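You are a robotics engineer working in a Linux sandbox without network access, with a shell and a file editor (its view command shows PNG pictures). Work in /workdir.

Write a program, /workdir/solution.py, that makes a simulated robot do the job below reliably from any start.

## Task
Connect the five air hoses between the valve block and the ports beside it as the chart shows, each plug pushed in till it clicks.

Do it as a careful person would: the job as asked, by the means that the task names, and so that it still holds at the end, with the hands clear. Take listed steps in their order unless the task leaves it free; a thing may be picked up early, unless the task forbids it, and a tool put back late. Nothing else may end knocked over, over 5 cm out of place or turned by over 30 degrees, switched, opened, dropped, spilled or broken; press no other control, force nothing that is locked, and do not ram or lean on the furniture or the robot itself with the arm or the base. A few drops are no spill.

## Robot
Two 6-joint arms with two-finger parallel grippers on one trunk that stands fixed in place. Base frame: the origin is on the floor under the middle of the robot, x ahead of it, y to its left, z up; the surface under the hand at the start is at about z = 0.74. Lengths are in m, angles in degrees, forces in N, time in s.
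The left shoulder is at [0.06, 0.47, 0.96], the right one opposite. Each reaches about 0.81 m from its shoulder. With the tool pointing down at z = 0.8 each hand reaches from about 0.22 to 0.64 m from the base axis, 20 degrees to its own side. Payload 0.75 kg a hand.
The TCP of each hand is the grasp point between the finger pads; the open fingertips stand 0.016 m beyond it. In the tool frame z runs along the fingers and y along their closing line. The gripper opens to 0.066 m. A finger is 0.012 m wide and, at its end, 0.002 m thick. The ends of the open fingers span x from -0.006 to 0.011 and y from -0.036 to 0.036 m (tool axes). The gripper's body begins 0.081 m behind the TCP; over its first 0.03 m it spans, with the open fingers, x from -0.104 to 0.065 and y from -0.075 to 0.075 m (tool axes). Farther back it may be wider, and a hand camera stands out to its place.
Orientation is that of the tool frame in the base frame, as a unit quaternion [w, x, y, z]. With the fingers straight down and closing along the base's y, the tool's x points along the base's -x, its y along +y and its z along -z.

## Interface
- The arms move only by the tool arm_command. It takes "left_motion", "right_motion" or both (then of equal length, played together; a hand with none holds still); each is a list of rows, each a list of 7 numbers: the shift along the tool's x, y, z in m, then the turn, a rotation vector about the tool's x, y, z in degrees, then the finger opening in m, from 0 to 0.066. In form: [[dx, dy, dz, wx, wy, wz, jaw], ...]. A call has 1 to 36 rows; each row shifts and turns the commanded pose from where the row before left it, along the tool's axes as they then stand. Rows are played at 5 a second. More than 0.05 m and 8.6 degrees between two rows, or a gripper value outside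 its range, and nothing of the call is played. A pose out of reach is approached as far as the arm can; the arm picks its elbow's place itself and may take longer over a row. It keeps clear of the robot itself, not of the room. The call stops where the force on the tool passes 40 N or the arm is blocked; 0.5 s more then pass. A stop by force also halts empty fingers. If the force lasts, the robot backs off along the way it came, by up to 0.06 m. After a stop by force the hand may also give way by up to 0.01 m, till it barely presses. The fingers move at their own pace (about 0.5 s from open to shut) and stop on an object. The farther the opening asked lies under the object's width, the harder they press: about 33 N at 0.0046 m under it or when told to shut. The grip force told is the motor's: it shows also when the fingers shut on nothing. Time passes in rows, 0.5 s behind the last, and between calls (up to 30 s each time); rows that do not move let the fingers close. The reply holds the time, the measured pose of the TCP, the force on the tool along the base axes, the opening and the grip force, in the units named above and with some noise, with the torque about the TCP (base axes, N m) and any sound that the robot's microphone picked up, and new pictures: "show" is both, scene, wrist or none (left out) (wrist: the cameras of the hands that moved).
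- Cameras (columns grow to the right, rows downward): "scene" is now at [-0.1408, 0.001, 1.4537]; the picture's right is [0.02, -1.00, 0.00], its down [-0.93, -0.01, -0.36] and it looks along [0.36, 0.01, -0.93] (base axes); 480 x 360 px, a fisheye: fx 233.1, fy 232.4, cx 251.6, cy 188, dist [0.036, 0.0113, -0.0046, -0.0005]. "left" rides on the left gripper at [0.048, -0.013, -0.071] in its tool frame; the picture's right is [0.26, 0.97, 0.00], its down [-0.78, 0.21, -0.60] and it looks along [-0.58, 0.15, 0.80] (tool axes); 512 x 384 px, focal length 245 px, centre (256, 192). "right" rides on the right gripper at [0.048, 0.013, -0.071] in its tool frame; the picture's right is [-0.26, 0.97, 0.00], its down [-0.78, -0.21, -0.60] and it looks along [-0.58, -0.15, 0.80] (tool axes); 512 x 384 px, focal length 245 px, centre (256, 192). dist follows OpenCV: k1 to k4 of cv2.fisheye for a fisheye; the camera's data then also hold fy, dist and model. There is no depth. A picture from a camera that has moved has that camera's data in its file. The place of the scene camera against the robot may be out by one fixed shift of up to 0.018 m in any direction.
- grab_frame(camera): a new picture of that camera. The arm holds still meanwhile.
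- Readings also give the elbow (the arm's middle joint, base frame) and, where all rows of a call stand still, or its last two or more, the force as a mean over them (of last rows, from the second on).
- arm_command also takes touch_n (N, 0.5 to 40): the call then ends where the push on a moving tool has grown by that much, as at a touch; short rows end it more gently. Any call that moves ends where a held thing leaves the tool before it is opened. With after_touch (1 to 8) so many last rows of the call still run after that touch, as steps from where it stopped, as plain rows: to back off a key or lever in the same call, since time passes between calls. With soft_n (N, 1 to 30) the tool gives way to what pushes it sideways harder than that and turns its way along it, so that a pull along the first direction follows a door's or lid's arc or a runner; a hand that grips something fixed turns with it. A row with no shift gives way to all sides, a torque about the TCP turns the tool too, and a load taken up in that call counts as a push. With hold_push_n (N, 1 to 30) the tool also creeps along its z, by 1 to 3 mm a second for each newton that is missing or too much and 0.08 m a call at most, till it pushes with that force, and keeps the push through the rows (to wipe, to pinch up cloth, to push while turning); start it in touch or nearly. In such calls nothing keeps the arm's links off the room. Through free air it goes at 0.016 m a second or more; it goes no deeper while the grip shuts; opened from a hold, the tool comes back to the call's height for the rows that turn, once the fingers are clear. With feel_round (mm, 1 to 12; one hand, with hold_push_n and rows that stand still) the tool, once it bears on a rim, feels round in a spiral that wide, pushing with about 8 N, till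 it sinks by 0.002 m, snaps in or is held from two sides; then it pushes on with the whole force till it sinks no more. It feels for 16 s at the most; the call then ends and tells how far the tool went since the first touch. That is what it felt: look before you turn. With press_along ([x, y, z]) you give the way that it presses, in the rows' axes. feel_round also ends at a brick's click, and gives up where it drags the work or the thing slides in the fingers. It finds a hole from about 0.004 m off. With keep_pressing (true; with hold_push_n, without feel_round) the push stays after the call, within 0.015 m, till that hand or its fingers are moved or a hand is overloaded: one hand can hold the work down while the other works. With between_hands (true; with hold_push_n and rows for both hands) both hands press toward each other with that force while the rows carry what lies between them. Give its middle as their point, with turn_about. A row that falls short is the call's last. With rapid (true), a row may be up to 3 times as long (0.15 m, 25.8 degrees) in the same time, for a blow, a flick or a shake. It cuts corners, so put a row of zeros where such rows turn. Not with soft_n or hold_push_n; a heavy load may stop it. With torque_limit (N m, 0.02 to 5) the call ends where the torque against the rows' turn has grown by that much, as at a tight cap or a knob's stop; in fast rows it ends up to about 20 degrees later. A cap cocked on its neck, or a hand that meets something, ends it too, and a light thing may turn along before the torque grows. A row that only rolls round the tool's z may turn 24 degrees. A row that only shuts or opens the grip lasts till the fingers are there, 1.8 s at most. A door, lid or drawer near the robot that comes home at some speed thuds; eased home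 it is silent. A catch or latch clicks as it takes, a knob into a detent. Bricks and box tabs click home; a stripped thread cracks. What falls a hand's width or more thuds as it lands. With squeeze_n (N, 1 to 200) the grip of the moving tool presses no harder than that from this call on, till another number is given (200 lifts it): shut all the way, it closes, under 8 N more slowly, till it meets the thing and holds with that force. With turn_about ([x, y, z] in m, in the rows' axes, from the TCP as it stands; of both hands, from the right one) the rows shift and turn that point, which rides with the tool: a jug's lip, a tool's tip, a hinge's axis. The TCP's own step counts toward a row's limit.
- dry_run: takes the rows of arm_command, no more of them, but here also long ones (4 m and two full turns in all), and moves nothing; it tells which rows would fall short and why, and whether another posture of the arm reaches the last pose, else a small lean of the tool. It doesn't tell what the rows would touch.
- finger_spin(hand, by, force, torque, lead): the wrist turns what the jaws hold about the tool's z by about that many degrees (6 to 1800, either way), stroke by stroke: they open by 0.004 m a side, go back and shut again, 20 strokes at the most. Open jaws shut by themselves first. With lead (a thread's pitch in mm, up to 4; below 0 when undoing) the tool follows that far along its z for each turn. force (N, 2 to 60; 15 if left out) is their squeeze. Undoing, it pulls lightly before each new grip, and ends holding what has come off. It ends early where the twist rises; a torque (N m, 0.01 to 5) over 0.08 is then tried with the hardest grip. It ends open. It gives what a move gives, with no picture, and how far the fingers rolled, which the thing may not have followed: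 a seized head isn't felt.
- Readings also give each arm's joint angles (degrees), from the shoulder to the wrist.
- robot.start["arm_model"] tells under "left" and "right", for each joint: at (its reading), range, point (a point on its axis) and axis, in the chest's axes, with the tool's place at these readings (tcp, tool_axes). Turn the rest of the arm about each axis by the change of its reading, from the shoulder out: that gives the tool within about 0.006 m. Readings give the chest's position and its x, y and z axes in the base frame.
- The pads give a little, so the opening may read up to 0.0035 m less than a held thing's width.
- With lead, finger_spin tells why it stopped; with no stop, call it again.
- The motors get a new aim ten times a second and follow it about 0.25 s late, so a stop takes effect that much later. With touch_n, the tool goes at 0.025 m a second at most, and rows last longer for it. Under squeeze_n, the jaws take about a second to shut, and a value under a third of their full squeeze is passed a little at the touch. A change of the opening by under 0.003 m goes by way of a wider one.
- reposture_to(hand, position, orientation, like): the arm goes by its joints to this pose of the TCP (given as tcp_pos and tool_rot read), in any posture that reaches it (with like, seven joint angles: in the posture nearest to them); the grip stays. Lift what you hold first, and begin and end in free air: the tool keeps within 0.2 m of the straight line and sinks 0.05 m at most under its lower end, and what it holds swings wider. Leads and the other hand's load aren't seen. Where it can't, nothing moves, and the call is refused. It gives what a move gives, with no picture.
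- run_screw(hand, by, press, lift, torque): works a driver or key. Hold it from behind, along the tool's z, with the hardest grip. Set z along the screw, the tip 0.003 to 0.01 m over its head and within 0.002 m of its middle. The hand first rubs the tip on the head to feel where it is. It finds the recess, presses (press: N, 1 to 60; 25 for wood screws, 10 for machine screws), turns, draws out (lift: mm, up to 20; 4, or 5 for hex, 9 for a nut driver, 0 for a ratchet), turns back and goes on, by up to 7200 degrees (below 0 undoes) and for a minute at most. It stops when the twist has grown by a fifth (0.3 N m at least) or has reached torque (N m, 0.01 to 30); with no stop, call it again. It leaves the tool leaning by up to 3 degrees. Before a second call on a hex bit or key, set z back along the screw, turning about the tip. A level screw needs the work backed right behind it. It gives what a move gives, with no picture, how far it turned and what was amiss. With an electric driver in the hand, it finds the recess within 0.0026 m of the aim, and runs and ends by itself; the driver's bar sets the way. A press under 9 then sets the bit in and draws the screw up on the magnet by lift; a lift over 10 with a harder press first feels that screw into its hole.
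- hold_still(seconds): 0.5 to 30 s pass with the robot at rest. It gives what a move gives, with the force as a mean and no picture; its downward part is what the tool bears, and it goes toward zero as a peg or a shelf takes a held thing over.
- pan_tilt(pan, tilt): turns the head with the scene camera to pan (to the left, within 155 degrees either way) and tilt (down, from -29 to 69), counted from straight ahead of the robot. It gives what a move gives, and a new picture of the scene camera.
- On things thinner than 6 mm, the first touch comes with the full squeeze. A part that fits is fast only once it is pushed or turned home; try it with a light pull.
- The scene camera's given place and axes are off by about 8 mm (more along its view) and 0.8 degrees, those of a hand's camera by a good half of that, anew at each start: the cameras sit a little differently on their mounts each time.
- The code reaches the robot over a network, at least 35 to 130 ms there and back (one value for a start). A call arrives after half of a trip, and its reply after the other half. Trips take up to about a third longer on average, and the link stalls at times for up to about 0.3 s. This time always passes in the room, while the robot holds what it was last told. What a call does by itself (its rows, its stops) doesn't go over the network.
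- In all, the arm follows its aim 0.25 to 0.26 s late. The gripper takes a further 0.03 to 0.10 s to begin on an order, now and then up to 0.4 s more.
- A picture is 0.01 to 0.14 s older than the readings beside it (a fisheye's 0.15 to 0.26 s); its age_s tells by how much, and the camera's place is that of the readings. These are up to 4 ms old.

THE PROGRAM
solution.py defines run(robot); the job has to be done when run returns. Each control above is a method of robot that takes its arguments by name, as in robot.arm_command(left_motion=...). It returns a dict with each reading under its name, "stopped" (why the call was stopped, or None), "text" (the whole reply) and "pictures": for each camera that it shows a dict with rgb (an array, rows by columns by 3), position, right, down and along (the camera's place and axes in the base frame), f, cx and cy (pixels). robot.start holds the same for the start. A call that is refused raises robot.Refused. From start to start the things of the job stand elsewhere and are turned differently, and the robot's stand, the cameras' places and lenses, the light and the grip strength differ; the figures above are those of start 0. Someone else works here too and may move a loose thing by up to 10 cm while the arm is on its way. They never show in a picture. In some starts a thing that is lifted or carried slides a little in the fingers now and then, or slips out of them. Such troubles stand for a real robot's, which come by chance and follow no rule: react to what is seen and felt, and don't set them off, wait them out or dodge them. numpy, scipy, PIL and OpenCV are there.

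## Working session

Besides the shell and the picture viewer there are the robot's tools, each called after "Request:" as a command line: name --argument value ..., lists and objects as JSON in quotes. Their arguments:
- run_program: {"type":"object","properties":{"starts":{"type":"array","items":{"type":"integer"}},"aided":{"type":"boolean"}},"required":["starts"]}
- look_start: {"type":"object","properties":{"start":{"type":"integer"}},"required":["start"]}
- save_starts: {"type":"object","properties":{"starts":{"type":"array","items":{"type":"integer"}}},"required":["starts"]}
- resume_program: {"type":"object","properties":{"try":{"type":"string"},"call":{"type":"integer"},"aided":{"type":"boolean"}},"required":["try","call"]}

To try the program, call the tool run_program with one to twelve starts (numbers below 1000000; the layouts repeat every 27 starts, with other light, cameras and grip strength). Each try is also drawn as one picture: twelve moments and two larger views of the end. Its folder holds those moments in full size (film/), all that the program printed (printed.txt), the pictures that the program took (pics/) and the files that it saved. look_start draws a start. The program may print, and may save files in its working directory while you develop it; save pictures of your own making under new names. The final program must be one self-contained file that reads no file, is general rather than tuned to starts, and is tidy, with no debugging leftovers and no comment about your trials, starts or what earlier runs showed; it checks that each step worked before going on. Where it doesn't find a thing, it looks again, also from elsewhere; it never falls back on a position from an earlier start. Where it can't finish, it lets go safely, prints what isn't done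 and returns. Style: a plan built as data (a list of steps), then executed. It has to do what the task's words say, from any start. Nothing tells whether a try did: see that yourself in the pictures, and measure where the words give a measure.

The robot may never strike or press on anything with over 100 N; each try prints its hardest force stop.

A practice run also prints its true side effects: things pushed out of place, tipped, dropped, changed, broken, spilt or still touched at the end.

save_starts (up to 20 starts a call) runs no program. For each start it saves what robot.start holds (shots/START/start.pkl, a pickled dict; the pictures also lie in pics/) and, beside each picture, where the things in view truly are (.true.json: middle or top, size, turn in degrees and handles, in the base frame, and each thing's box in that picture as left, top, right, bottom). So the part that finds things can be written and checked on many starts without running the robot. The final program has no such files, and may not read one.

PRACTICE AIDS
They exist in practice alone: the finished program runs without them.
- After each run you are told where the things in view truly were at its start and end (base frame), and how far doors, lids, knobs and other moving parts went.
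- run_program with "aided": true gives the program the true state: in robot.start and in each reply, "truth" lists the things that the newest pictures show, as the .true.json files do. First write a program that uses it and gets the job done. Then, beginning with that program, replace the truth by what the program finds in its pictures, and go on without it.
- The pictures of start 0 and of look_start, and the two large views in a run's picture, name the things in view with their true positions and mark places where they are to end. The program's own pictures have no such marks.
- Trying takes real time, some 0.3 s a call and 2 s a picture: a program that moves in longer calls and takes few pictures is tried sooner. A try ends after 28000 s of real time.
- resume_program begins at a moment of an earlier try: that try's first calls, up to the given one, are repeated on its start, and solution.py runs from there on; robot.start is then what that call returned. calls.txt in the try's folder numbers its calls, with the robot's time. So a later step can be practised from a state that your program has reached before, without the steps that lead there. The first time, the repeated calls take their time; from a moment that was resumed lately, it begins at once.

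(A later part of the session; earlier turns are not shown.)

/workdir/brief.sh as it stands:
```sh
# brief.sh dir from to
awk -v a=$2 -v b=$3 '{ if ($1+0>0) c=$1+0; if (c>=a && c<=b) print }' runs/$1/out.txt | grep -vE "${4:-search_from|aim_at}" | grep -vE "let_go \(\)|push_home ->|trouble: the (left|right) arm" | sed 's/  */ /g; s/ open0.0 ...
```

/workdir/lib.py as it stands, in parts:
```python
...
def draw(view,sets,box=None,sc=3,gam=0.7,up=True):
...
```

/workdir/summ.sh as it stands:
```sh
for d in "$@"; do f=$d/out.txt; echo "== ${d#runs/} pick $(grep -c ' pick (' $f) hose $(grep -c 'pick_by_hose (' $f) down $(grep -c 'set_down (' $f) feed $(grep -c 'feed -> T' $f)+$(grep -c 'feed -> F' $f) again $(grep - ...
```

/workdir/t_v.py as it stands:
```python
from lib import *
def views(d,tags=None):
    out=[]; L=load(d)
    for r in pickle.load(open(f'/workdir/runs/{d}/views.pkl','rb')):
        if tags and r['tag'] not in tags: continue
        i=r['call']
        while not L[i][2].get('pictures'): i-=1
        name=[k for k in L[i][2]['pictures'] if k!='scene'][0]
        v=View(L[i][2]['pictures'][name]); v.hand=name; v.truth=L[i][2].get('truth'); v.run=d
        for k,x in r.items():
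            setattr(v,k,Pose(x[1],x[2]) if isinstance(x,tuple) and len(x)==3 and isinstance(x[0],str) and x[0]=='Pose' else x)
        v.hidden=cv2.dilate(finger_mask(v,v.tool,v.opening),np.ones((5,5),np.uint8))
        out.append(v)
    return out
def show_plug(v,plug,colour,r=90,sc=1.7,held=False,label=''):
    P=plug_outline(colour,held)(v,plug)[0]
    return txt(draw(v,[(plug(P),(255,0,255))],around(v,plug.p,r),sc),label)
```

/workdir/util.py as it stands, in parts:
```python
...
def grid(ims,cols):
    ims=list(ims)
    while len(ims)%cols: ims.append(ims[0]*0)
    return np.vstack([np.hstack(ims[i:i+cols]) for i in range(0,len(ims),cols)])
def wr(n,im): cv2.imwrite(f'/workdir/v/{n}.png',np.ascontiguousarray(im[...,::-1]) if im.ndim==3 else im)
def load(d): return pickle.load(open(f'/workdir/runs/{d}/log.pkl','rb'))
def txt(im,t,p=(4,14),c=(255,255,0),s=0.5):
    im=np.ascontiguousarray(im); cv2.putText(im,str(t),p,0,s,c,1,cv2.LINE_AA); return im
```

Request:
run_program --starts '[1,8,11,17,18,22,7,9]' --aided true

```text
start 1: the program ran to its end; ended at 1386 s after 577 calls; force stops 0; side effects: none; picture: runs/019_start1/film.png
truly, at the start (base frame, m): blue air hose middle [0.481, 0.16, 0.744]; blue hose plug middle [0.498, 0.391, 0.748], turned 178.0 degrees; blue hose plug middle [0.475, -0.071, 0.748], turned -170.0 degrees; white air hose middle [0.488, 0.087, 0.744]; white hose plug middle [0.487, 0.319, 0.748], turned 180.0 degrees; white hose plug middle [0.487, -0.145, 0.748], turned 179.0 degrees; red air hose middle [0.433, 0.063, 0.743]; red hose plug middle [0.414, 0.295, 0.748], turned -175.0 degrees; red hose plug middle [0.452, -0.169, 0.748], turned -175.0 degrees; green air hose middle [0.441, -0.063,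 0.743]; green hose plug middle [0.43, 0.167, 0.752], turned -167.0 degrees; green hose plug middle [0.419, -0.295, 0.748], turned 173.0 degrees; yellow air hose middle [0.291, 0.174, 0.743]; yellow hose plug middle [0.291, 0.407, 0.748], turned 180.0 degrees; yellow hose plug middle [0.29, -0.059, 0.748], turned 180.0 degrees
truly, at the end (base frame, m): blue air hose middle [0.389, 0.232, 0.76]; blue hose plug middle [0.499, 0.345, 0.785], turned -86.0 degrees; blue hose plug middle [0.499, 0.125, 0.785], turned 6.0 degrees; white air hose middle [0.405, 0.056, 0.762]; white hose plug middle [0.498, 0.17, 0.785], turned 92.0 degrees; white hose plug middle [0.499, -0.095, 0.785], turned -91.0 degrees; red air hose middle [0.403, 0.129, 0.758]; red hose plug middle [0.499, 0.08, 0.785], turned -89.0 degrees; green air hose middle [0.397, -0.063, 0.761]; green hose plug middle [0.499, -0.01, 0.785], turned -92.0 degrees; green hose plug middle [0.499, -0.16, 0.785], turned -62.0 degrees; yellow air hose middle [0.395, -0.095, 0.759]; yellow hose plug middle [0.499, 0.035, 0.785], turned 90.0 degrees; red-banded pack middle [0.307, -0.474, 0.765], turned 0.0 degrees; blue-banded pack middle [0.392, -0.474, 0.765], turned 0.0 degrees; yellow-banded pack middle [0.477, -0.474, 0.765], turned 0.0 degrees

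start 8: the program ran to its end; ended at 1024 s after 469 calls; force stops 0; side effects: none; picture: runs/019_start8/film.png
truly, at the start (base frame, m): blue air hose middle [0.456, 0.081, 0.743]; blue hose plug middle [0.461, 0.314, 0.748], turned 179.0 degrees; blue hose plug middle [0.45, -0.152, 0.748], turned 179.0 degrees; white air hose middle [0.468, -0.077, 0.743]; white hose plug middle [0.474, 0.156, 0.748], turned 178.0 degrees; white hose plug middle [0.462, -0.31, 0.748], turned 178.0 degrees; red air hose middle [0.398, 0.091, 0.743]; red hose plug middle [0.423, 0.323, 0.748], turned 174.0 degrees; red hose plug middle [0.372, -0.141, 0.748], turned 174.0 degrees; green air hose middle [0.419, -0.069, 0.743]; green hose plug middle [0.418, 0.164, 0.748], turned -180.0 degrees; green hose plug middle [0.421, -0.302, 0.748], turned -180.0 degrees; yellow air hose middle [0.303, -0.08, 0.743]; yellow hose plug middle [0.296, 0.153, 0.748], turned -178.0 degrees; yellow hose plug middle [0.31, -0.313, 0.748], turned -178.0 degrees
truly, at the end (base frame, m): blue air hose middle [0.432, 0.077, 0.776]; blue hose plug middle [0.499, 0.025, 0.785], turned -89.0 degrees; white air hose middle [0.4, -0.07, 0.759]; white hose plug middle [0.499, 0.07, 0.785], turned 90.0 degrees; red air hose middle [0.388, 0.048, 0.761]; red hose plug middle [0.499, 0.155, 0.785], turned 90.0 degrees; red hose plug middle [0.499, -0.02, 0.785], turned -90.0 degrees; green air hose middle [0.406, -0.139, 0.763]; green hose plug middle [0.499, -0.11, 0.785], turned 89.0 degrees; yellow air hose middle [0.395, -0.195, 0.76]; yellow hose plug middle [0.499, -0.065, 0.785], turned 90.0 degrees; yellow hose plug middle [0.499, -0.325, 0.785], turned -91.0 degrees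; red-banded pack middle [0.307, -0.574, 0.765], turned 0.0 degrees; blue-banded pack middle [0.392, -0.574, 0.765], turned 0.0 degrees; yellow-banded pack middle [0.477, -0.574, 0.765], turned 0.0 degrees; green-banded pack middle [0.562, -0.574, 0.765], turned 0.0 degrees

start 11: the program ran to its end; ended at 1229 s after 518 calls; force stops 1, the hardest at 40 N; side effects: none; picture: runs/019_start11/film.png
truly, at the start (base frame, m): blue air hose middle [0.456, 0.044, 0.743]; blue hose plug middle [0.469, 0.276, 0.748], turned 176.0 degrees; blue hose plug middle [0.44, -0.188, 0.748], turned 171.0 degrees; white air hose middle [0.45, -0.181, 0.744]; white hose plug middle [0.411, 0.048, 0.748], turned -178.0 degrees; white hose plug middle [0.497, -0.409, 0.748], turned -169.0 degrees; red air hose middle [0.434, -0.062, 0.745]; red hose plug middle [0.498, 0.157, 0.748], turned 180.0 degrees; red hose plug middle [0.34, -0.275, 0.748], turned 158.0 degrees; green air hose middle [0.374, -0.211, 0.743]; green hose plug middle [0.338, 0.019, 0.748], turned -173.0 degrees; green hose plug middle [0.41, -0.441, 0.748], turned -172.0 degrees; yellow air hose middle [0.374, -0.079, 0.743]; yellow hose plug middle [0.338, 0.15, 0.748], turned -168.0 degrees; yellow hose plug middle [0.431, -0.304, 0.748], turned -165.0 degrees
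truly, at the end (base frame, m): blue air hose middle [0.394, 0.073, 0.763]; blue hose plug middle [0.499, 0.195, 0.785], turned -148.0 degrees; blue hose plug middle [0.499, -0.025, 0.785], turned -90.0 degrees; white air hose middle [0.396, -0.111, 0.76]; white hose plug middle [0.499, 0.02, 0.785], turned 90.0 degrees; red air hose middle [0.382, 0.017, 0.761]; red hose plug middle [0.499, 0.105, 0.785], turned 90.0 degrees; red hose plug middle [0.499, -0.07, 0.785], turned -90.0 degrees; green air hose middle [0.385, -0.241, 0.763]; green hose plug middle [0.499, -0.31, 0.785], turned -90.0 degrees; yellow air hose middle [0.394, -0.242, 0.76]; yellow hose plug middle [0.499, -0.115, 0.785], turned 90.0 degrees; yellow hose plug middle [0.499, -0.375, 0.785], turned -90.0 degrees; red-banded pack middle [0.307, -0.624, 0.765], turned 0.0 degrees; blue-banded pack middle [0.392, -0.624, 0.765], turned 0.0 degrees; five-cup stack middle [0.52, 0.58, 0.773], turned -115.0 degrees

start 17: the program ran to its end; ended at 1409 s after 581 calls; force stops 0; side effects: none; picture: runs/019_start17/film.png
truly, at the start (base frame, m): blue air hose middle [0.492, 0.17, 0.743]; blue hose plug middle [0.504, 0.402, 0.748], turned 176.0 degrees; blue hose plug middle [0.491, -0.063, 0.748], turned -178.0 degrees; white air hose middle [0.475, -0.044, 0.744]; white hose plug middle [0.501, 0.188, 0.748], turned 174.0 degrees; white hose plug middle [0.453, -0.276, 0.748], turned 175.0 degrees; red air hose middle [0.433, 0.059, 0.743]; red hose plug middle [0.465, 0.286, 0.748], turned -179.0 degrees; red hose plug middle [0.335, -0.147, 0.748], turned 146.0 degrees; green air hose middle [0.362, 0.1, 0.743]; green hose plug middle [0.384, 0.331, 0.748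], turned 176.0 degrees; green hose plug middle [0.31, -0.125, 0.748], turned 159.0 degrees; yellow air hose middle [0.274, 0.183, 0.743]; yellow hose plug middle [0.265, 0.416, 0.748], turned -178.0 degrees; yellow hose plug middle [0.283, -0.05, 0.748], turned -178.0 degrees
truly, at the end (base frame, m): blue air hose middle [0.455, 0.224, 0.759]; blue hose plug middle [0.499, 0.125, 0.785], turned -88.0 degrees; white air hose middle [0.396, 0.036, 0.758]; white hose plug middle [0.499, 0.17, 0.785], turned 90.0 degrees; white hose plug middle [0.499, -0.095, 0.785], turned -90.0 degrees; red air hose middle [0.409, 0.123, 0.765]; red hose plug middle [0.499, 0.08, 0.785], turned -90.0 degrees; green air hose middle [0.387, -0.057, 0.76]; green hose plug middle [0.499, -0.01, 0.785], turned 91.0 degrees; yellow air hose middle [0.395, -0.095, 0.76]; yellow hose plug middle [0.499, 0.035, 0.785], turned 90.0 degrees; red-banded pack middle [0.307, -0.474, 0.765], turned 0.0 degrees; blue-banded pack middle [0.392, -0.474, 0.765], turned 0.0 degrees; yellow-banded pack middle [0.477, -0.474, 0.765], turned 0.0 degrees; green-banded pack middle [0.562, -0.474, 0.765], turned 0.0 degrees; order carton left bottom flap middle [0.335, -0.71, 0.749], turned to 0.0 degrees (shut 90.0, open 0.0)
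truly, parts that move: order carton left bottom flap turns from 90 (shut) to 0 (open) degrees: 0 at the start, 0 to 0 on the way, 0 at the end

start 18: the program ran to its end; ended at 1350 s after 575 calls; force stops 0; side effects: none; picture: runs/019_start18/film.png
truly, at the start (base frame, m): blue air hose middle [0.465, -0.098, 0.743]; blue hose plug middle [0.456, 0.135, 0.748], turned -178.0 degrees; white air hose middle [0.5, -0.023, 0.743]; white hose plug middle [0.504, 0.21, 0.748], turned 179.0 degrees; white hose plug middle [0.497, -0.256, 0.748], turned 179.0 degrees; red air hose middle [0.37, 0.01, 0.743]; red hose plug middle [0.376, 0.243, 0.748], turned 178.0 degrees; red hose plug middle [0.363, -0.223, 0.748], turned 178.0 degrees; green air hose middle [0.312, -0.106, 0.743]; green hose plug middle [0.315, 0.127, 0.748], turned 179.0 degrees; green hose plug middle [0.308, -0.339, 0.748], turned 179.0 degrees; yellow air hose middle [0.296, 0.02, 0.743]; yellow hose plug middle [0.314, 0.252, 0.748], turned 175.0 degrees; yellow hose plug middle [0.277, -0.213, 0.748], turned 175.0 degrees; air line chart middle [0.732, 0.012, 0.923], turned -87.0 degrees
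truly, at the end (base frame, m): blue air hose middle [0.388, 0.131, 0.76]; blue hose plug middle [0.499, 0.245, 0.785], turned 90.0 degrees; blue hose plug middle [0.499, 0.025, 0.785], turned -89.0 degrees; white air hose middle [0.396, -0.055, 0.76]; white hose plug middle [0.499, 0.07, 0.785], turned 90.0 degrees; red air hose middle [0.382, 0.069, 0.761]; red hose plug middle [0.499, 0.155, 0.785], turned 90.0 degrees; red hose plug middle [0.499, -0.02, 0.785], turned -90.0 degrees; green air hose middle [0.381, -0.185, 0.761]; green hose plug middle [0.499, -0.11, 0.785], turned 90.0 degrees; green hose plug middle [0.499, -0.26, 0.785], turned -90.0 degrees; yellow air hose middle [0.395, -0.191, 0.76]; yellow hose plug middle [0.499, -0.065, 0.785], turned 90.0 degrees; yellow hose plug middle [0.499, -0.325, 0.785], turned -90.0 degrees; red-banded pack middle [0.307, -0.574, 0.765], turned 0.0 degrees; blue-banded pack middle [0.392, -0.574, 0.765], turned 0.0 degrees

start 22: the program ran to its end; ended at 1181 s after 526 calls; force stops 0; side effects: none; picture: runs/019_start22/film.png
truly, at the start (base frame, m): blue air hose middle [0.455, -0.076, 0.743]; blue hose plug middle [0.467, 0.153, 0.748], turned 165.0 degrees; blue hose plug middle [0.466, -0.307, 0.748], turned 179.0 degrees; white air hose middle [0.445, -0.153, 0.744]; white hose plug middle [0.496, 0.074, 0.748], turned 168.0 degrees; white hose plug middle [0.402, -0.382, 0.748], turned 168.0 degrees; red air hose middle [0.478, 0.041, 0.743]; red hose plug middle [0.473, 0.274, 0.748], turned -179.0 degrees; red hose plug middle [0.483, -0.192, 0.748], turned 179.0 degrees; green air hose middle [0.417, -0.026, 0.743]; green hose plug middle [0.417, 0.207, 0.748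], turned -180.0 degrees; green hose plug middle [0.399, -0.257, 0.748], turned 169.0 degrees; yellow air hose middle [0.283, 0.054, 0.743]; yellow hose plug middle [0.276, 0.287, 0.748], turned -178.0 degrees; yellow hose plug middle [0.29, -0.179, 0.748], turned -178.0 degrees
truly, at the end (base frame, m): blue air hose middle [0.432, 0.079, 0.774]; blue hose plug middle [0.498, 0.025, 0.785], turned -89.0 degrees; white air hose middle [0.467, -0.068, 0.799]; white hose plug middle [0.498, 0.07, 0.785], turned 90.0 degrees; white hose plug middle [0.497, -0.195, 0.786], turned -91.0 degrees; red air hose middle [0.389, 0.048, 0.76]; red hose plug middle [0.499, 0.155, 0.785], turned 90.0 degrees; red hose plug middle [0.499, -0.02, 0.785], turned -89.0 degrees; green air hose middle [0.406, -0.138, 0.762]; green hose plug middle [0.499, -0.11, 0.785], turned 89.0 degrees; green hose plug middle [0.499, -0.26, 0.785], turned -90.0 degrees; yellow air hose middle [0.395, -0.194, 0.759]; yellow hose plug middle [0.499, -0.065, 0.785], turned 90.0 degrees; yellow hose plug middle [0.499, -0.325, 0.785], turned -90.0 degrees; red-banded pack middle [0.307, -0.574, 0.765], turned 0.0 degrees; blue-banded pack middle [0.392, -0.574, 0.765], turned 0.0 degrees

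start 7: the program ran to its end; ended at 4007 s after 1501 calls; force stops 2, the hardest at 41 N; side effects: none; picture: runs/019_start7/film.png
truly, at the start (base frame, m): blue air hose middle [0.498, -0.011, 0.744]; blue hose plug middle [0.516, 0.221, 0.748], turned 175.0 degrees; blue hose plug middle [0.463, -0.241, 0.748], turned 166.0 degrees; white air hose middle [0.487, -0.187, 0.743]; white hose plug middle [0.48, 0.045, 0.748], turned -179.0 degrees; white hose plug middle [0.493, -0.42, 0.748], turned -178.0 degrees; red air hose middle [0.38, -0.133, 0.743]; red hose plug middle [0.374, 0.097, 0.748], turned 174.0 degrees; red hose plug middle [0.384, -0.363, 0.748], turned 173.0 degrees; green air hose middle [0.41, -0.055, 0.744]; green hose plug middle [0.442, 0.173, 0.748], turned 178.0 degrees; green hose plug middle [0.337, -0.273, 0.748], turned 165.0 degrees; yellow air hose middle [0.294, -0.167, 0.743]; yellow hose plug middle [0.279, 0.066, 0.748], turned -176.0 degrees; yellow hose plug middle [0.309, -0.399, 0.748], turned -176.0 degrees
truly, at the end (base frame, m): blue air hose middle [0.428, -0.026, 0.772]; blue hose plug middle [0.497, 0.144, 0.785], turned 92.0 degrees; blue hose plug middle [0.495, -0.076, 0.784], turned -89.0 degrees; white air hose middle [0.374, -0.248, 0.76]; white hose plug middle [0.398, -0.114, 0.752], turned 24.0 degrees; white hose plug middle [0.497, -0.295, 0.785], turned -90.0 degrees; red air hose middle [0.397, -0.065, 0.764]; red hose plug middle [0.499, 0.055, 0.785], turned 90.0 degrees; red hose plug middle [0.499, -0.12, 0.785], turned -90.0 degrees; green air hose middle [0.406, -0.241, 0.766]; green hose plug middle [0.499, -0.36, 0.785], turned -90.0 degrees; yellow air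 hose middle [0.396, -0.305, 0.761]; yellow hose plug middle [0.498, -0.425, 0.785], turned -90.0 degrees; five-cup stack middle [0.52, 0.53, 0.773], turned -115.0 degrees; red-banded pack middle [0.307, -0.674, 0.765], turned 0.0 degrees; blue-banded pack middle [0.392, -0.674, 0.765], turned 0.0 degrees

start 9: the program ran to its end; ended at 5855 s after 2165 calls; force stops 0; side effects: air green hose a on the floor; air yellow hose b on the floor; picture: runs/019_start9/film.png
truly, at the start (base frame, m): blue air hose middle [0.479, 0.098, 0.743]; blue hose plug middle [0.496, 0.331, 0.748], turned 176.0 degrees; blue hose plug middle [0.465, -0.135, 0.748], turned 176.0 degrees; white air hose middle [0.484, -0.045, 0.743]; white hose plug middle [0.498, 0.188, 0.748], turned 176.0 degrees; white hose plug middle [0.468, -0.277, 0.748], turned 176.0 degrees; red air hose middle [0.379, -0.128, 0.744]; red hose plug middle [0.344, 0.103, 0.748], turned -167.0 degrees; red hose plug middle [0.404, -0.36, 0.748], turned -174.0 degrees; green air hose middle [0.305, -0.1, 0.743]; green hose plug middle [0.317, 0.133, 0.748], turned 177.0 degrees; green hose plug middle [0.291, -0.333, 0.748], turned 176.0 degrees; yellow air hose middle [0.35, 0.049, 0.744]; yellow hose plug middle [0.417, 0.272, 0.748], turned 165.0 degrees; yellow hose plug middle [0.246, -0.156, 0.748], turned 142.0 degrees
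truly, at the end (base frame, m): blue air hose middle [0.389, 0.137, 0.758]; blue hose plug middle [0.499, 0.245, 0.785], turned 90.0 degrees; blue hose plug middle [0.498, 0.025, 0.785], turned -89.0 degrees; white air hose middle [0.397, -0.067, 0.76]; white hose plug middle [0.499, 0.07, 0.785], turned 90.0 degrees; red air hose middle [0.382, 0.071, 0.761]; red hose plug middle [0.499, 0.155, 0.785], turned 90.0 degrees; red hose plug middle [0.499, -0.02, 0.785], turned -90.0 degrees; green air hose middle [0.237, -0.182, 0.025]; yellow air hose middle [0.228, 0.238, 0.02]; yellow hose plug middle [0.178, 0.401, 0.008], turned 61.0 degrees; red-banded pack middle [0.307, -0.574, 0.765], turned 0.0 degrees; blue-banded pack middle [0.392, -0.574, 0.765], turned 0.0 degrees; yellow-banded pack middle [0.477, -0.574, 0.765], turned 0.0 degrees; five-cup stack middle [0.52, 0.63, 0.773], turned -115.0 degrees; green-banded pack middle [0.562, -0.574, 0.765], turned 0.0 degrees
```

```bash
cd /workdir; sh summ.sh runs/019_*
```

```text
== 019_start1 pick 21 hose 7 down 10 feed 10+0 again 0 real 1629 cpu 196
      1  the left arm was stopped: the held thing left the tool; th
== 019_start11 pick 21 hose 5 down 8 feed 10+0 again 0 real 1445 cpu 147
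      1  the fingers lost their hold
      2  the white plug is no longer where it was seen
== 019_start17 pick 21 hose 6 down 8 feed 10+1 again 0 real 1648 cpu 181
      1  the blue plug is no longer where it was seen
      1  the fingers did not close on the thing alone
      1  the fingers lost their hold
== 019_start18 pick 22 hose 4 down 11 feed 10+0 again 0 real 1466 cpu 177
      1  the fingers did not close on the thing alone
      1  the fingers lost their hold
== 019_start22 pick 18 hose 4 down 5 feed 10+0 again 0 real 1489 cpu 144
      2  the fingers lost their hold
      1  the right arm was stopped: the held thing left the tool; 
== 019_start7 pick 54 hose 19 down 11 feed 10+4 again 5 real 4214 cpu 443
white hose: NOT connected to port 1
     13  something is in the fingers' way
      1  the blue plug is no longer where it was seen
      2  the fingers lost their hold
      1  the right arm was stopped: the arm was blocked; the comm
      1  the right arm was stopped: the force on the tool passed 
      1  the right arm was stopped: the held thing left the tool; 
      2  the white hose is not connected
     16  the white plug is no longer where it was seen
== 019_start8 pick 17 hose 3 down 7 feed 10+0 again 0 real 1247 cpu 111
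== 019_start9 pick 10 hose 2 down 4 feed 6+1 again 0 real 9422 cpu 539
yellow hose: NOT connected to port 4 and EJECT
green hose: NOT connected to port 5 and BLOW
     42  no loose green plug is to be seen
     42  no loose yellow plug is to be seen
      3  the green hose is not connected
      3  the yellow hose is not connected
```

```bash
cd /workdir && sh brief.sh 019_start9 27 290 "aim_at|feed|choose|search_from|spot_" 110; python - <<'EOF'
from util import *
L=load('019_start9'); last={}
for i,(n,k,r) in enumerate(L[:300]):
    for t in r.get('truth') or []:
        if t['name'] in ('yellow air hose','green air hose'):
            c=np.array(t['centre'])
            if np.linalg.norm(c-last.get(t['name'],0))>.012: print(i,round(r['time']),t['name'][0],c,end=' | '); last[t['name']]=c
EOF
```

```text
 32 pick (blue <-44 -117 8.0 h-102 t0>)
 33 pick_by_hose (blue <-45 -114 7.1 h-94 t-1>)
 38 go -> False off[1.7 1. 3.4] 0 F[-8.3 -8.2 5.3] open0.0192
 41 close_on -> open0.0035
 41 pick -> False held[89.4 -1.7 6.6] p-1 metNone open0.0035 err[-17. 0.7 12.6] -17 tilt80
 41 set_down (blue)
 45 set_down -> <-100 -100 8.0 h-94 t0>
 45 pick (white <-42 -254 7.5 h-89 t1>)
 52 pick -> False held[ 1.6 -0. 12.1] p-1 met0.62 open0.0157 err[ 2.9 0.3 -3.5] 1 tilt90
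 52 set_down (white)
 54 go -> False off[-2.6 -0.3 -1.6] 0 F[-0.9 -1.4 1.9] open0.0157
 56 set_down -> <-160 -260 8.0 h-94 t0>
 56 pick (blue <-14 349 7.4 h93 t0>)
 64 pick -> False held[ 2.7 -0.1 9.1] p0 met0.61 open0.0157 err[-0.5 2. -1.5] 0 tilt90
 64 set_down (blue)
 66 go -> False off[-1.1 -0.8 2.7] 0 F[0.8 0. 2.1] open0.0157
 68 set_down -> <-136 320 8.0 h83 t0>
 68 pick (white <-9 216 8.2 h-118 t-1>)
 75 pick_by_hose (white <-18 160 10.5 h83 t-3>)
 81 go -> False off[-0.5 -2.8 3.7] 0 F[-5.8 4.8 4.4] open0.0185
 84 close_on -> open0.0035
 84 pick -> False held[50.2 4.5 8.7] p3 met0.61 open0.0035 err[-1.2 -1.7 12.7] -2 tilt73
 84 set_down (white)
 88 set_down -> <-100 120 8.0 h82 t0>
 99 pick (white <-99 129 7.1 h106 t1> (1 1))
 105 pick -> True held[ 2.5 -0.1 7.7] p19 met0.69 open0.015 err[ 1.8 1. -0.6] 0 tilt91
 105 push_home (white 1)
 127 pick (white <-162 -282 7.0 h-126 t2> (SUCK -1))
 130 ! None the force on the tool changed by as mu 
 130 go -> True off[-1.2 -0.2 3.4] 1 F[-0.7 0.2 1.4] open0.0287
 134 pick -> True held[7.8 0.3 6.7] p23 met0.6 open0.015 err[ 3.6 2.1 -0.3] 0 tilt91
 134 push_home (white SUCK)
 165 pick (blue <-139 329 7.6 h93 t1> (FOLD 1))
 172 pick -> True held[ 3. -0.1 8.5] p22 met0.66 open0.015 err[-0.5 0.6 -0.8] 0 tilt90
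 172 push_home (blue FOLD)
 195 pick (blue <-106 -109 6.3 h-90 t1> (2 -1))
 201 pick -> True held[3.7 0. 8.2] p22 met0.65 open0.015 err[ 1.8 2.5 -1.6] 0 tilt90
 201 push_home (blue 2)
 227 pick (red <-176 117 7.9 h102 t2> (BACK 1))
 232 ! thud 
 233 ! thud, thud 
 233 pick -> True held[ 4.1 -0.1 6.6] p22 met0.67 open0.015 err[ 1.4 0.4 -0.7] 0 tilt90
 233 push_home (red BACK)
 234 ! thud, thud 
 260 pick (red <-135 -212 7.0 h-79 t-4> (3 -1))
 266 pick -> True held[2.8 0. 8.7] p31 met0.74 open0.015 err[ 2.6 2.1 -0.6] -0 tilt91
 266 push_home (red 3)
0 0 g [ 0.305 -0.1    0.743] | 0 0 y [0.35  0.049 0.744] | 232 569 g [ 0.229 -0.218  0.144] | 232 569 y [0.319 0.075 0.736] | 233 571 g [ 0.236 -0.181  0.025] | 233 571 y [0.223 0.241 0.371] | 234 577 y [0.227 0.237 0.02 ] | 
```

```bash
cd /workdir && cat > t_sheet.py <<'EOF'
from util import *
import sys
d=sys.argv[1]; L=load(d); ims=[]
for a in sys.argv[2:]:
    lo,hi=map(int,a.split('-')) if '-' in a else (int(a),int(a))
    while lo==hi and not L[lo][2].get('pictures'): lo=hi=lo-1
    for i in range(lo,hi+1):
        for k,p in (L[i][2].get('pictures') or {}).items():
            im=(255*(p['rgb']/255.)**.7).astype(np.uint8)[::-1,::-1]
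            ims.append(txt(cv2.resize(im,(320,240),interpolation=cv2.INTER_AREA),f'{i} {k[0]}'))
wr('a',grid(ims,4))
EOF
python t_sheet.py 019_start9 30 92 127 165 195 227 228 229; python - <<'EOF'
from util import *
L=load('019_start9'); seen=[]
for i,(n,k,r) in enumerate(L[:240]):
    for t in r.get('truth') or []:
        if t['name'] in ('yellow hose plug','green hose plug','green air hose'):
            c=np.array(t['centre'])
            if not any(n_==t['name'] and np.linalg.norm(c-p)<.006 for n_,p in seen): print(i,round(r['time']),t['name'][0]+t['name'][-4],c,end=' | '); seen.append((t['name'],c))
EOF
sh brief.sh 019_start9 227 233 xx
```

```text
0 0 gh [ 0.305 -0.1    0.743] | 0 0 gp [0.317 0.133 0.748] | 0 0 gp [ 0.291 -0.333  0.748] | 0 0 yp [0.417 0.272 0.748] | 0 0 yp [ 0.246 -0.156  0.748] | 231 568 gp [0.32  0.13  0.754] | 232 569 gh [ 0.229 -0.218  0.144] | 232 569 gp [ 0.205 -0.347  0.01 ] | 232 569 gp [ 0.135 -0.154  0.336] | 232 569 yp [0.415 0.265 0.748] | 232 569 yp [ 0.202 -0.01   0.634] | 233 571 gh [ 0.236 -0.181  0.025] | 233 571 gp [ 0.197 -0.347  0.008] | 233 571 gp [ 0.084 -0.14   0.054] | 233 571 yp [0.146 0.154 0.555] | 233 571 yp [0.18  0.346 0.18 ] | 234 577 yp [0.08  0.183 0.054] | 234 577 yp [0.167 0.39  0.008] |  227 search_from -> (-0.2 0.31) r0.81<-176 117 7.9 h102 t2>
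 227 pick (red <-176 117 7.9 h102 t2> (BACK 1))
 227 choose -> (True G(l f0 p22 l0 j29 room53 ease8))
 228 spot_plug -> <-176 117 12.0 h102 t-0> crowd0.10 err[0.4 0.1 0.6] 1 tilt90
 228 choose -> (False G(l f0 p22 l0 j29 room56 ease8))
 232 ! thud 
 233 ! thud, thud 
 233 pick -> True held[ 4.1 -0.1 6.6] p22 met0.67 open0.015 err[ 1.4 0.4 -0.7] 0 tilt90
 233 push_home (red BACK)
```

View /workdir/v/a.png

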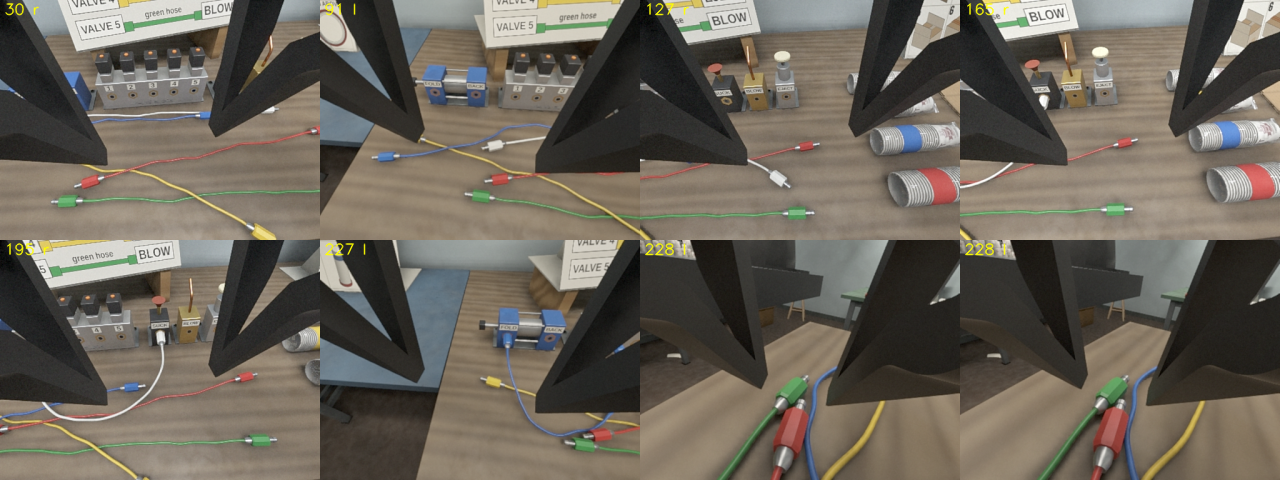

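```bash
cd /workdir && python - <<'EOF'
from util import *
L=load('019_start9')
for i in range(227,234):
    n,k,r=L[i]; print(i,round(r['time'],1),r['left_tcp_pos'],r['left_contact_force'],r['left_opening'],r['left_grasp_force'],len(k['left_motion']),[ (t['name'][0]+t['name'][-4],t['centre'],t.get('tilt')) for t in r.get('truth',[]) if t['name'].startswith(('green hose','green air'))])
EOF
python - <<'EOF'
import sys; sys.path.insert(0,'/workdir')
from t_v import *
V=[v for v in views('019_start9',('spot','held')) if 227<v.call<235]
wr('a',grid([draw(v,[],None,1.1) for v in V],2))
EOF
```

```text
227 554.1 [0.3078, 0.2899, 0.9544] [-2.4, 2.2, 0.1] 0.0661 0.1 7 [('gh', [0.305, -0.1, 0.743], None), ('gp', [0.317, 0.133, 0.748], 90), ('gp', [0.291, -0.333, 0.748], 90)]
228 562.5 [0.3309, 0.0981, 0.7991] [-3.4, 5.2, 0.9] 0.036 0.1 26 [('gh', [0.305, -0.1, 0.743], None), ('gp', [0.317, 0.133, 0.748], 90), ('gp', [0.291, -0.333, 0.748], 90)]
229 564.3 [0.3326, 0.0986, 0.7807] [1.5, -0.9, 1.7] 0.029 0.2 4 [('gh', [0.305, -0.1, 0.743], None), ('gp', [0.317, 0.133, 0.748], 90), ('gp', [0.291, -0.333, 0.748], 90)]
230 566.7 [0.3325, 0.1003, 0.762] [-1.5, 0.5, 5.2] 0.029 0.3 9 [('gh', [0.305, -0.1, 0.743], None), ('gp', [0.317, 0.131, 0.753], 110), ('gp', [0.291, -0.333, 0.748], 90)]
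231 567.8 [0.3328, 0.0991, 0.7614] [-2.7, 4.4, 6.6] 0.0178 4.6 2 [('gh', [0.305, -0.1, 0.743], None), ('gp', [0.32, 0.13, 0.754], 113), ('gp', [0.291, -0.332, 0.748], 90)]
232 569.4 [0.3332, 0.0988, 0.7612] [-2.7, 3.8, 7.9] 0.015 32.7 4 [('gh', [0.229, -0.218, 0.144], None), ('gp', [0.205, -0.347, 0.01], 93), ('gp', [0.135, -0.154, 0.336], 146)]
233 571.1 [0.3334, 0.0997, 0.782] [3.6, -4.8, -3.2] 0.015 33.2 5 [('gh', [0.236, -0.181, 0.025], None), ('gp', [0.197, -0.347, 0.008], 90), ('gp', [0.084, -0.14, 0.054], 90)]
```

View /workdir/v/a.png

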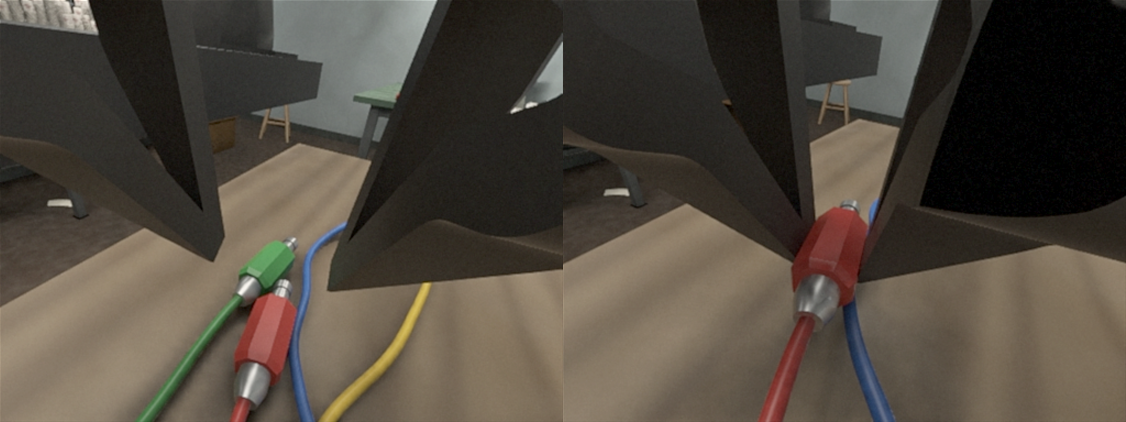

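```bash
cd /workdir && sh brief.sh 019_start7 27 900 "aim_at|feed -> T|choose|search_from|spot_|close_on|set_down \(|pick ->|go -> False|changed by|go -> True" 100 | sed 's/pick_by_hose/H/; s/set_down ->/D/; s/ t-\?[0-9]*>/>/; s/push_home/PH/' | tr '\n' ';' | cut -c1-5200
```

```text
 32 pick (green <-69 292 7.3 h91>); 43 D <-100 300 8.0 h88>; 43 pick (blue <-46 -119 7.3 h-98>); 55 D <-148 -180 8.0 h-105>; 55 pick (white <-31 -100 8.0 h90>); trouble: the white plug is no longer where it was seen; 58 pick (white <-17 -297 7.6 h-85>); 61 H (white <-18 -298 8.3 h-88>); 74 D <-100 -300 8.0 h-88>; 74 pick (blue <5 341 7.5 h84>); trouble: the blue plug is no longer where it was seen; 82 pick (white <-49 158 7.9 h85>); trouble: the fingers lost their hold; 101 pick (white <-97 162 7.8 h88> (1 1)); 107 PH (white 1); 131 pick (white <-92 -291 7.7 h-96> (SUCK -1)); 138 PH (white SUCK); 139 ! None the held thing left the tool; the comma ; 144 pick (white <-103 -279 7.5 h-73> (SUCK -1)); 150 PH (white SUCK); 175 pick (blue <-160 273 6.8 h84> (FOLD 1)); 182 PH (blue FOLD); 211 pick (blue <-139 -134 7.9 h-92> (2 -1)); 212 H (blue <-142 -133 9.5 h-86>); 222 go -> off[ 39.6 -34.7 0.4] 4 F[ 9.4 -16.6 2.8] open0.0058 q[ 46. 33. 100. -1. 48. -42.] want[ 5; 226 D <-184 -60 8.0 h-86>; 228 pick (blue <-140 -103 8.0 h-77> (2 -1)); 229 H (blue <-140 -101 10.1 h-84>); 241 D <-184 -60 8.0 h-84>; 243 pick (blue <-125 -80 7.3 h-77> (2 -1)); trouble: something is in the fingers' way; 249 pick (blue <-124 -80 7.4 h-78> (2 -1)); 250 H (blue <-126 -78 11.7 h-71>); 263 D <-100 0 8.0 h-71>; 265 pick (blue <-118 -11 6.9 h-73> (2 -1)); 271 PH (blue 2); 301 pick (red <-207 201 8.3 h110> (BACK 1)); 309 PH (red BACK); 331 pick (red <-111 -205 7.2 h-94> (3 -1)); 337 PH (red 3); 364 pick (yellow <-199 -275 6.2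 h-85> (EJECT -1)); 370 PH (yellow EJECT); 393 pick (yellow <-227 58 8.1 h101> (4 1)); 400 PH (yellow 4); 430 pick (green <-145 -80 6.6 h-61> (BLOW -1)); 436 PH (green BLOW); 437 ! None the arm was blocked; the commanded pos 1; 448 pick (green <-85 -176 7.5 h-42> (BLOW -1)); 454 PH (green BLOW); 455 go -> off[-4.9 36.2 2.5] 4 F[ 6.5 19.3 -8.5] open0.0151 q[ 26. 13. 126. -23. 22. 42.] want[ 21.; 456 go -> off[-4.4 24.9 2.9] 3 F[-2.3 9.9 0.4] open0.0151 q[ 21. 20. 121. -21. 20. 36.] want[ 18. 2; 457 go -> off[-6. 21.9 0.9] 3 F[-2.4 10.1 2.1] open0.0151 q[ 21. 22. 119. -23. 20. 36.] want[ 18. 2; 468 ! pop 1; 488 feed -> False -20.4,22.7,0.3 -23.7,22.0,0.1 -24.2,20.7,0.6 -27.0,19.0,-0.1 -26.8,18.9,0.9 -28.8; 489 go -> off[-3.4 8.7 -1.2] 1 F[-4.1 3.8 0.7] open0.0151; 490 go -> off[-1.7 7.7 -0.6] 1 F[ 4.7 7.8 -5.3] open0.0151; 491 go -> off[-2.5 9.1 1. ] 1 F[-5.3 4.1 1.4] open0.0151; 522 feed -> False -13.9,9.5,-0.6 -13.0,8.6,0.2 -12.6,8.8,-0.7 -12.0,9.2,-0.1 -11.3,10.0,0.2 -11.2,1; 523 go -> off[-2.2 8. 0.1] 1 F[ 2.9 6.1 -4. ] open0.0151; 524 go -> off[-1.7 7.6 -0.8] 1 F[ 3.5 5.3 -4.4] open0.0151; 525 go -> off[-2. 8.3 0.1] 1 F[-3.9 3.3 0.5] open0.0151; 556 feed -> False -13.0,8.8,0.2 -12.2,8.2,0.5 -11.9,8.4,-0.6 -11.5,8.7,-0.3 -11.0,8.7,-0.3 -9.9,10.; 557 go -> off[-1.1 7.1 0.1] 1 F[ 1.5 5.6 -3.7] open0.0151; 559 go -> off[-2.1 6.9 0.4] 1 F[-5.4 3.3 1. ] open0.0151; 590 feed -> False -14.5,7.8,-0.4 -12.7,8.0,0.7 -12.0,8.4,-0.5 -10.6,9.0,0.1 -10.5,8.8,-0.4 -9.5,9.1; 591 go -> off[-1.3 7.7 0.5] 1 F[ 3.1 6.1 -3.5] open0.0151; 592 go -> off[5.3 6.7 3.8] 2 F[1. 3.2 1.6] open0.0151; 595 D <-100 -240 8.0 h1>; 605 pick (green <-78 -256 7.5 h-24> (BLOW -1)); 606 H (green <-81 -254 8.9 h-20>); 613 go -> off[1.2 2.1 6.6] 1 F[-8.1 -1.5 21.6] open0.0079; 619 D <-196 -260 8.0 h-20>; 622 go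 -> off[ 4.9 -0.8 -5.7] 1 F[-3.4 7.3 -1.4] open0.0659; 626 pick (green <-200 -278 7.0 h-49> (BLOW -1)); 633 PH (green BLOW); 656 pick (green <-129 140 7.9 h85> (5 1)); 658 H (green <-130 135 9.5 h89>); 671 D <-196 80 8.0 h89>; 674 pick (green <-142 81 7.6 h54> (5 1)); 681 PH (green 5); 682 ! None the force on the tool passed its limit 2, the hardest at 41 N; 694 go -> off[ 4.2 0.6 -6.7] 1 F[-2.7 3.3 -0.6] open0.0659; 697 pick (green <-97 8 8.2 h19> (5 1)); 705 PH (green 5); 706 go -> off[-12.3 41.5 11.8] 5 F[15.3 29. -9.5] open0.0151 q[ 48. 21. 114. -51. 27. 88.] want[ 44; 725 check_ports (); 728 go -> off[ 1.4 0.2 -7.6] 1 F[-3.6 3.9 0.7] open0.0659; 728 plug_in_port -> FOLD 1.4 [0.497]; 729 plug_in_port -> FOLD 1.9 [0.497]; 730 go -> off[ 2.2 -0.5 -7. ] 1 F[-3.5 4.6 1.2] open0.0659; 730 plug_in_port -> FOLD 1.4 [0.497]; 731 go -> off[ 1.2 -0.1 -7. ] 1 F[-2.8 1.7 0.7] open0.0659; 733 plug_in_port -> 1 None []; 734 plug_in_port -> 1 None []; 735 plug_in_port -> 1 None []; 736 plug_in_port -> 2 1.3 [0.497, 0.496]; 737 plug_in_port -> 2 1.3 [0.497, 0.496]; 738 plug_in_port -> 2 1.8 [0.497, 0.496]; 742 plug_in_port -> SUCK 3.1 [0.495]; 743 plug_in_port -> SUCK 2.1 [0.495]; 744 plug_in_port -> SUCK 2.4 [0.495]; 744 push_again (SUCK 0.0024); 745 plug_in_port -> SUCK 1.8 [0.495]; 758 plug_in_port -> SUCK 1.9 [0.497]; 768 pick (white <-58 17 8.2 h32> (1 1)); trouble: the white plug is no longer where it was seen; 775 go -> off[ 5.5 -0.9 -5.9] 1 F[-4.6 6.3 -0.8] open0.0659; 778 pick (white <-32 -208 7.9 h59> (1 1)); trouble: the white plug is no longer where it was seen; 784 go -> off[ 4. -1.2 -7.1] 1 F[-3.6 2.6 -0.4] open0.0659; 785 go -> off[ 5.3 -0.4 -4.6] 1 F[-3.9 6.7 -2.1] open0.0659; 788 pick (white <-65 11 7.8 h44> (1 1)); 788 H (white <-65 11 7.8 h44>); 795 ! None the force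 on the tool passed its limit 3, the hardest at 41 N; 799 go -> off[4.4 4.3 8.3]
```

```bash
cd /workdir && python t_sheet.py 019_start7 211 212 430 431 448 455 697 706 768 778 788 1450
```

```text
(no output)
```

View /workdir/v/a.png

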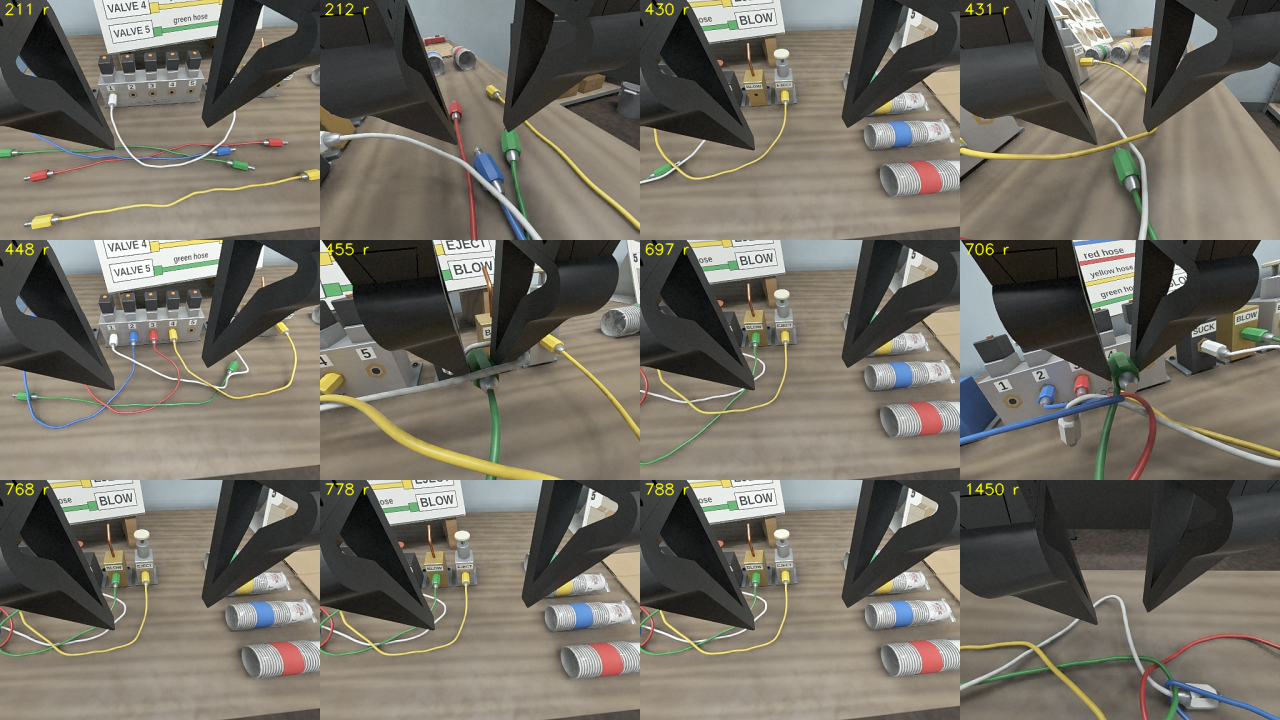

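```bash
cd /workdir && cat > t_drag.py <<'EOF'
from t_v import *
for d in sorted(glob.glob('runs/'+sys.argv[1]+'*')):
    d=d[5:]; L=load(d); V=views(d,('hose',)); o=[]
    for v in V:
        if v.call>720: break
        h=v.hand; i=v.call+1
        while i<v.call+12 and not (L[i][1].get(h+'_motion') and (abs(L[i][1][h+'_motion'][-1][6]-0.003)<1e-4 or L[i][2].get('pictures'))): i+=1
        if L[i][2].get('pictures') or i==v.call+12: o.append('-'); continue
        j=i
        while not L[j][1].get(h+'_motion') or abs(L[j][1][h+'_motion'][-1][6]-0.003)<1e-4: j+=1
        def P(k,ref):
            T=[np.array(t['centre']) for t in L[k][2].get('truth') or [] if t['name']==v.colour+' hose plug']
            return min(T,key=lambda c:np.linalg.norm(c-ref)) if T else ref*np.nan
        p0=P(v.call,v.plug.p); mv=np.subtract(L[j][2][h+'_tcp_pos'],L[i][2][h+'_tcp_pos']); p1=P(j+1,p0+mv)
        o.append(f"{v.call}{v.colour[0]} d{np.linalg.norm(p0-v.plug.p)*1e3:.0f} o{L[i][2][h+'_opening']*1e3:.1f}/{L[j-1][2][h+'_opening']*1e3:.1f} F{L[i][2][h+'_grasp_force']:.0f}/{L[j-1][2][h+'_grasp_force']:.0f} mv{mv[0]*1e3:.0f},{mv[1]*1e3:.0f} got{(p1-p0)[0]*1e3:.0f},{(p1-p0)[1]*1e3:.0f}")
    print(d[-2:],' | '.join(o))
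EOF
python t_drag.py 019_start[1278]; grep -h "go ->  off" runs/019_start{1,8,11,17,18,22}/out.txt | grep -E "q\[" | sed 's/  */ /g' | cut -c1-70; grep -B3 "passed its" runs/019_start11/out.txt | sed 's/  */ /g' | cut -c1-120
```

```text
t1 58w d37 o4.6/3.6 F3/4 mv-112,-1 got-124,5 | 76w d39 o3.6/3.6 F2/3 mv-125,-10 got-128,-11 | 93b d112 o4.3/4.0 F2/0 mv-80,1 got1,0 | 115b d89 o3.6/3.6 F5/6 mv-91,4 got-94,4 | 266b d117 o4.0/3.6 F3/2 mv-22,66 got-20,65 | 501g d50 o5.6/5.3 F10/9 mv-61,1 got-46,8 | 521g d29 o3.6/3.6 F2/2 mv-42,-15 got-38,-14
11 50w d42 o4.2/3.1 F0/0 mv-76,4 got-23,2 | 69r d45 o3.6/3.6 F3/3 mv-126,-5 got-127,-1 | 136w d142 o3.6/3.6 F3/3 mv-94,2 got-39,-13 | 156w d65 o5.9/6.2 F12/9 mv-61,-5 got-46,-4 | 174w d49 o6.9/6.9 F20/21 mv28,-5 got6,9
17 62w d77 o2.8/2.8 F32/32 mv3,-1 got0,0 | 112b d39 o3.6/3.6 F3/3 mv-95,45 got-98,31 | 127w d62 o5.7/5.6 F10/10 mv-165,-15 got-159,-16 | 153w d48 o3.4/3.1 F20/20 mv-1,-1 got0,0 | 306r d48 o3.6/3.5 F4/3 mv-45,3 got-40,3 | 327r d66 o4.1/3.6 F5/3 mv-42,-0 got-12,-438
18 64w d387 o3.8/3.8 F4/4 mv-114,-27 got-7,-47 | 206w d55 o4.1/3.8 F9/4 mv10,-1 got1,-7 | 290b d55 o4.7/2.9 F4/0 mv18,48 got-3,3 | 312b d39 o3.8/3.8 F2/4 mv21,65 got17,64
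22 76r d61 o3.6/3.4 F5/5 mv-66,2 got-60,-6 | 92w d35 o3.9/3.6 F4/3 mv-136,8 got-145,22 | 309r d44 o3.9/3.4 F5/4 mv-30,1 got-18,0 | 336r d54 o3.9/3.6 F6/5 mv-44,-1 got-26,13
t7 64w d54 o3.6/3.6 F3/3 mv-77,-1 got-77,-2 | 215b d53 o5.8/5.4 F14/12 mv1,36 got1,31 | 232b d69 o4.3/4.3 F3/4 mv-46,42 got-5,59 | 253b d64 o4.0/3.6 F3/3 mv29,78 got7,69 | 609g d41 o3.6/3.6 F3/3 mv-120,-10 got-119,-27 | 661g d104 o4.0/3.6 F3/3 mv-62,-58 got-10,-57
t8 216r d59 o3.7/3.5 F4/5 mv-31,-23 got0,-4 | 268r d68 o3.7/3.7 F3/3 mv-30,-15 got-12,4 | 290r d39 o3.7/3.9 F2/3 mv-33,-12 got-26,-18
 298 go -> off[11.1 -5.6 -0.8] 1 F[ 5.1 0.6 -3. ] open0.0039 q[ 47. 32
 535 go -> off[11. 3.2 5. ] 1 F[12. -4. -0.6] open0.0167 q[ 41. 30. 10
 342 go -> off[12.3 -5.7 -0.3] 1 F[ 6. 0.9 -1.1] open0.0036 q[ 48. 34.
 50 choose -> (False G(r f0 p-12 l-32 j19 room8 ease7))
 52 ! None row 6 (right hand): the force on the tool changed by as muc 
 52 go -> True off[-0.7 0.1 4.2] 0 F[-2.6 -1.6 4. ] open0.0185
 55 ! None row 1 (right hand): the force on the tool passed its limit 1, the hardest at 40 N
```

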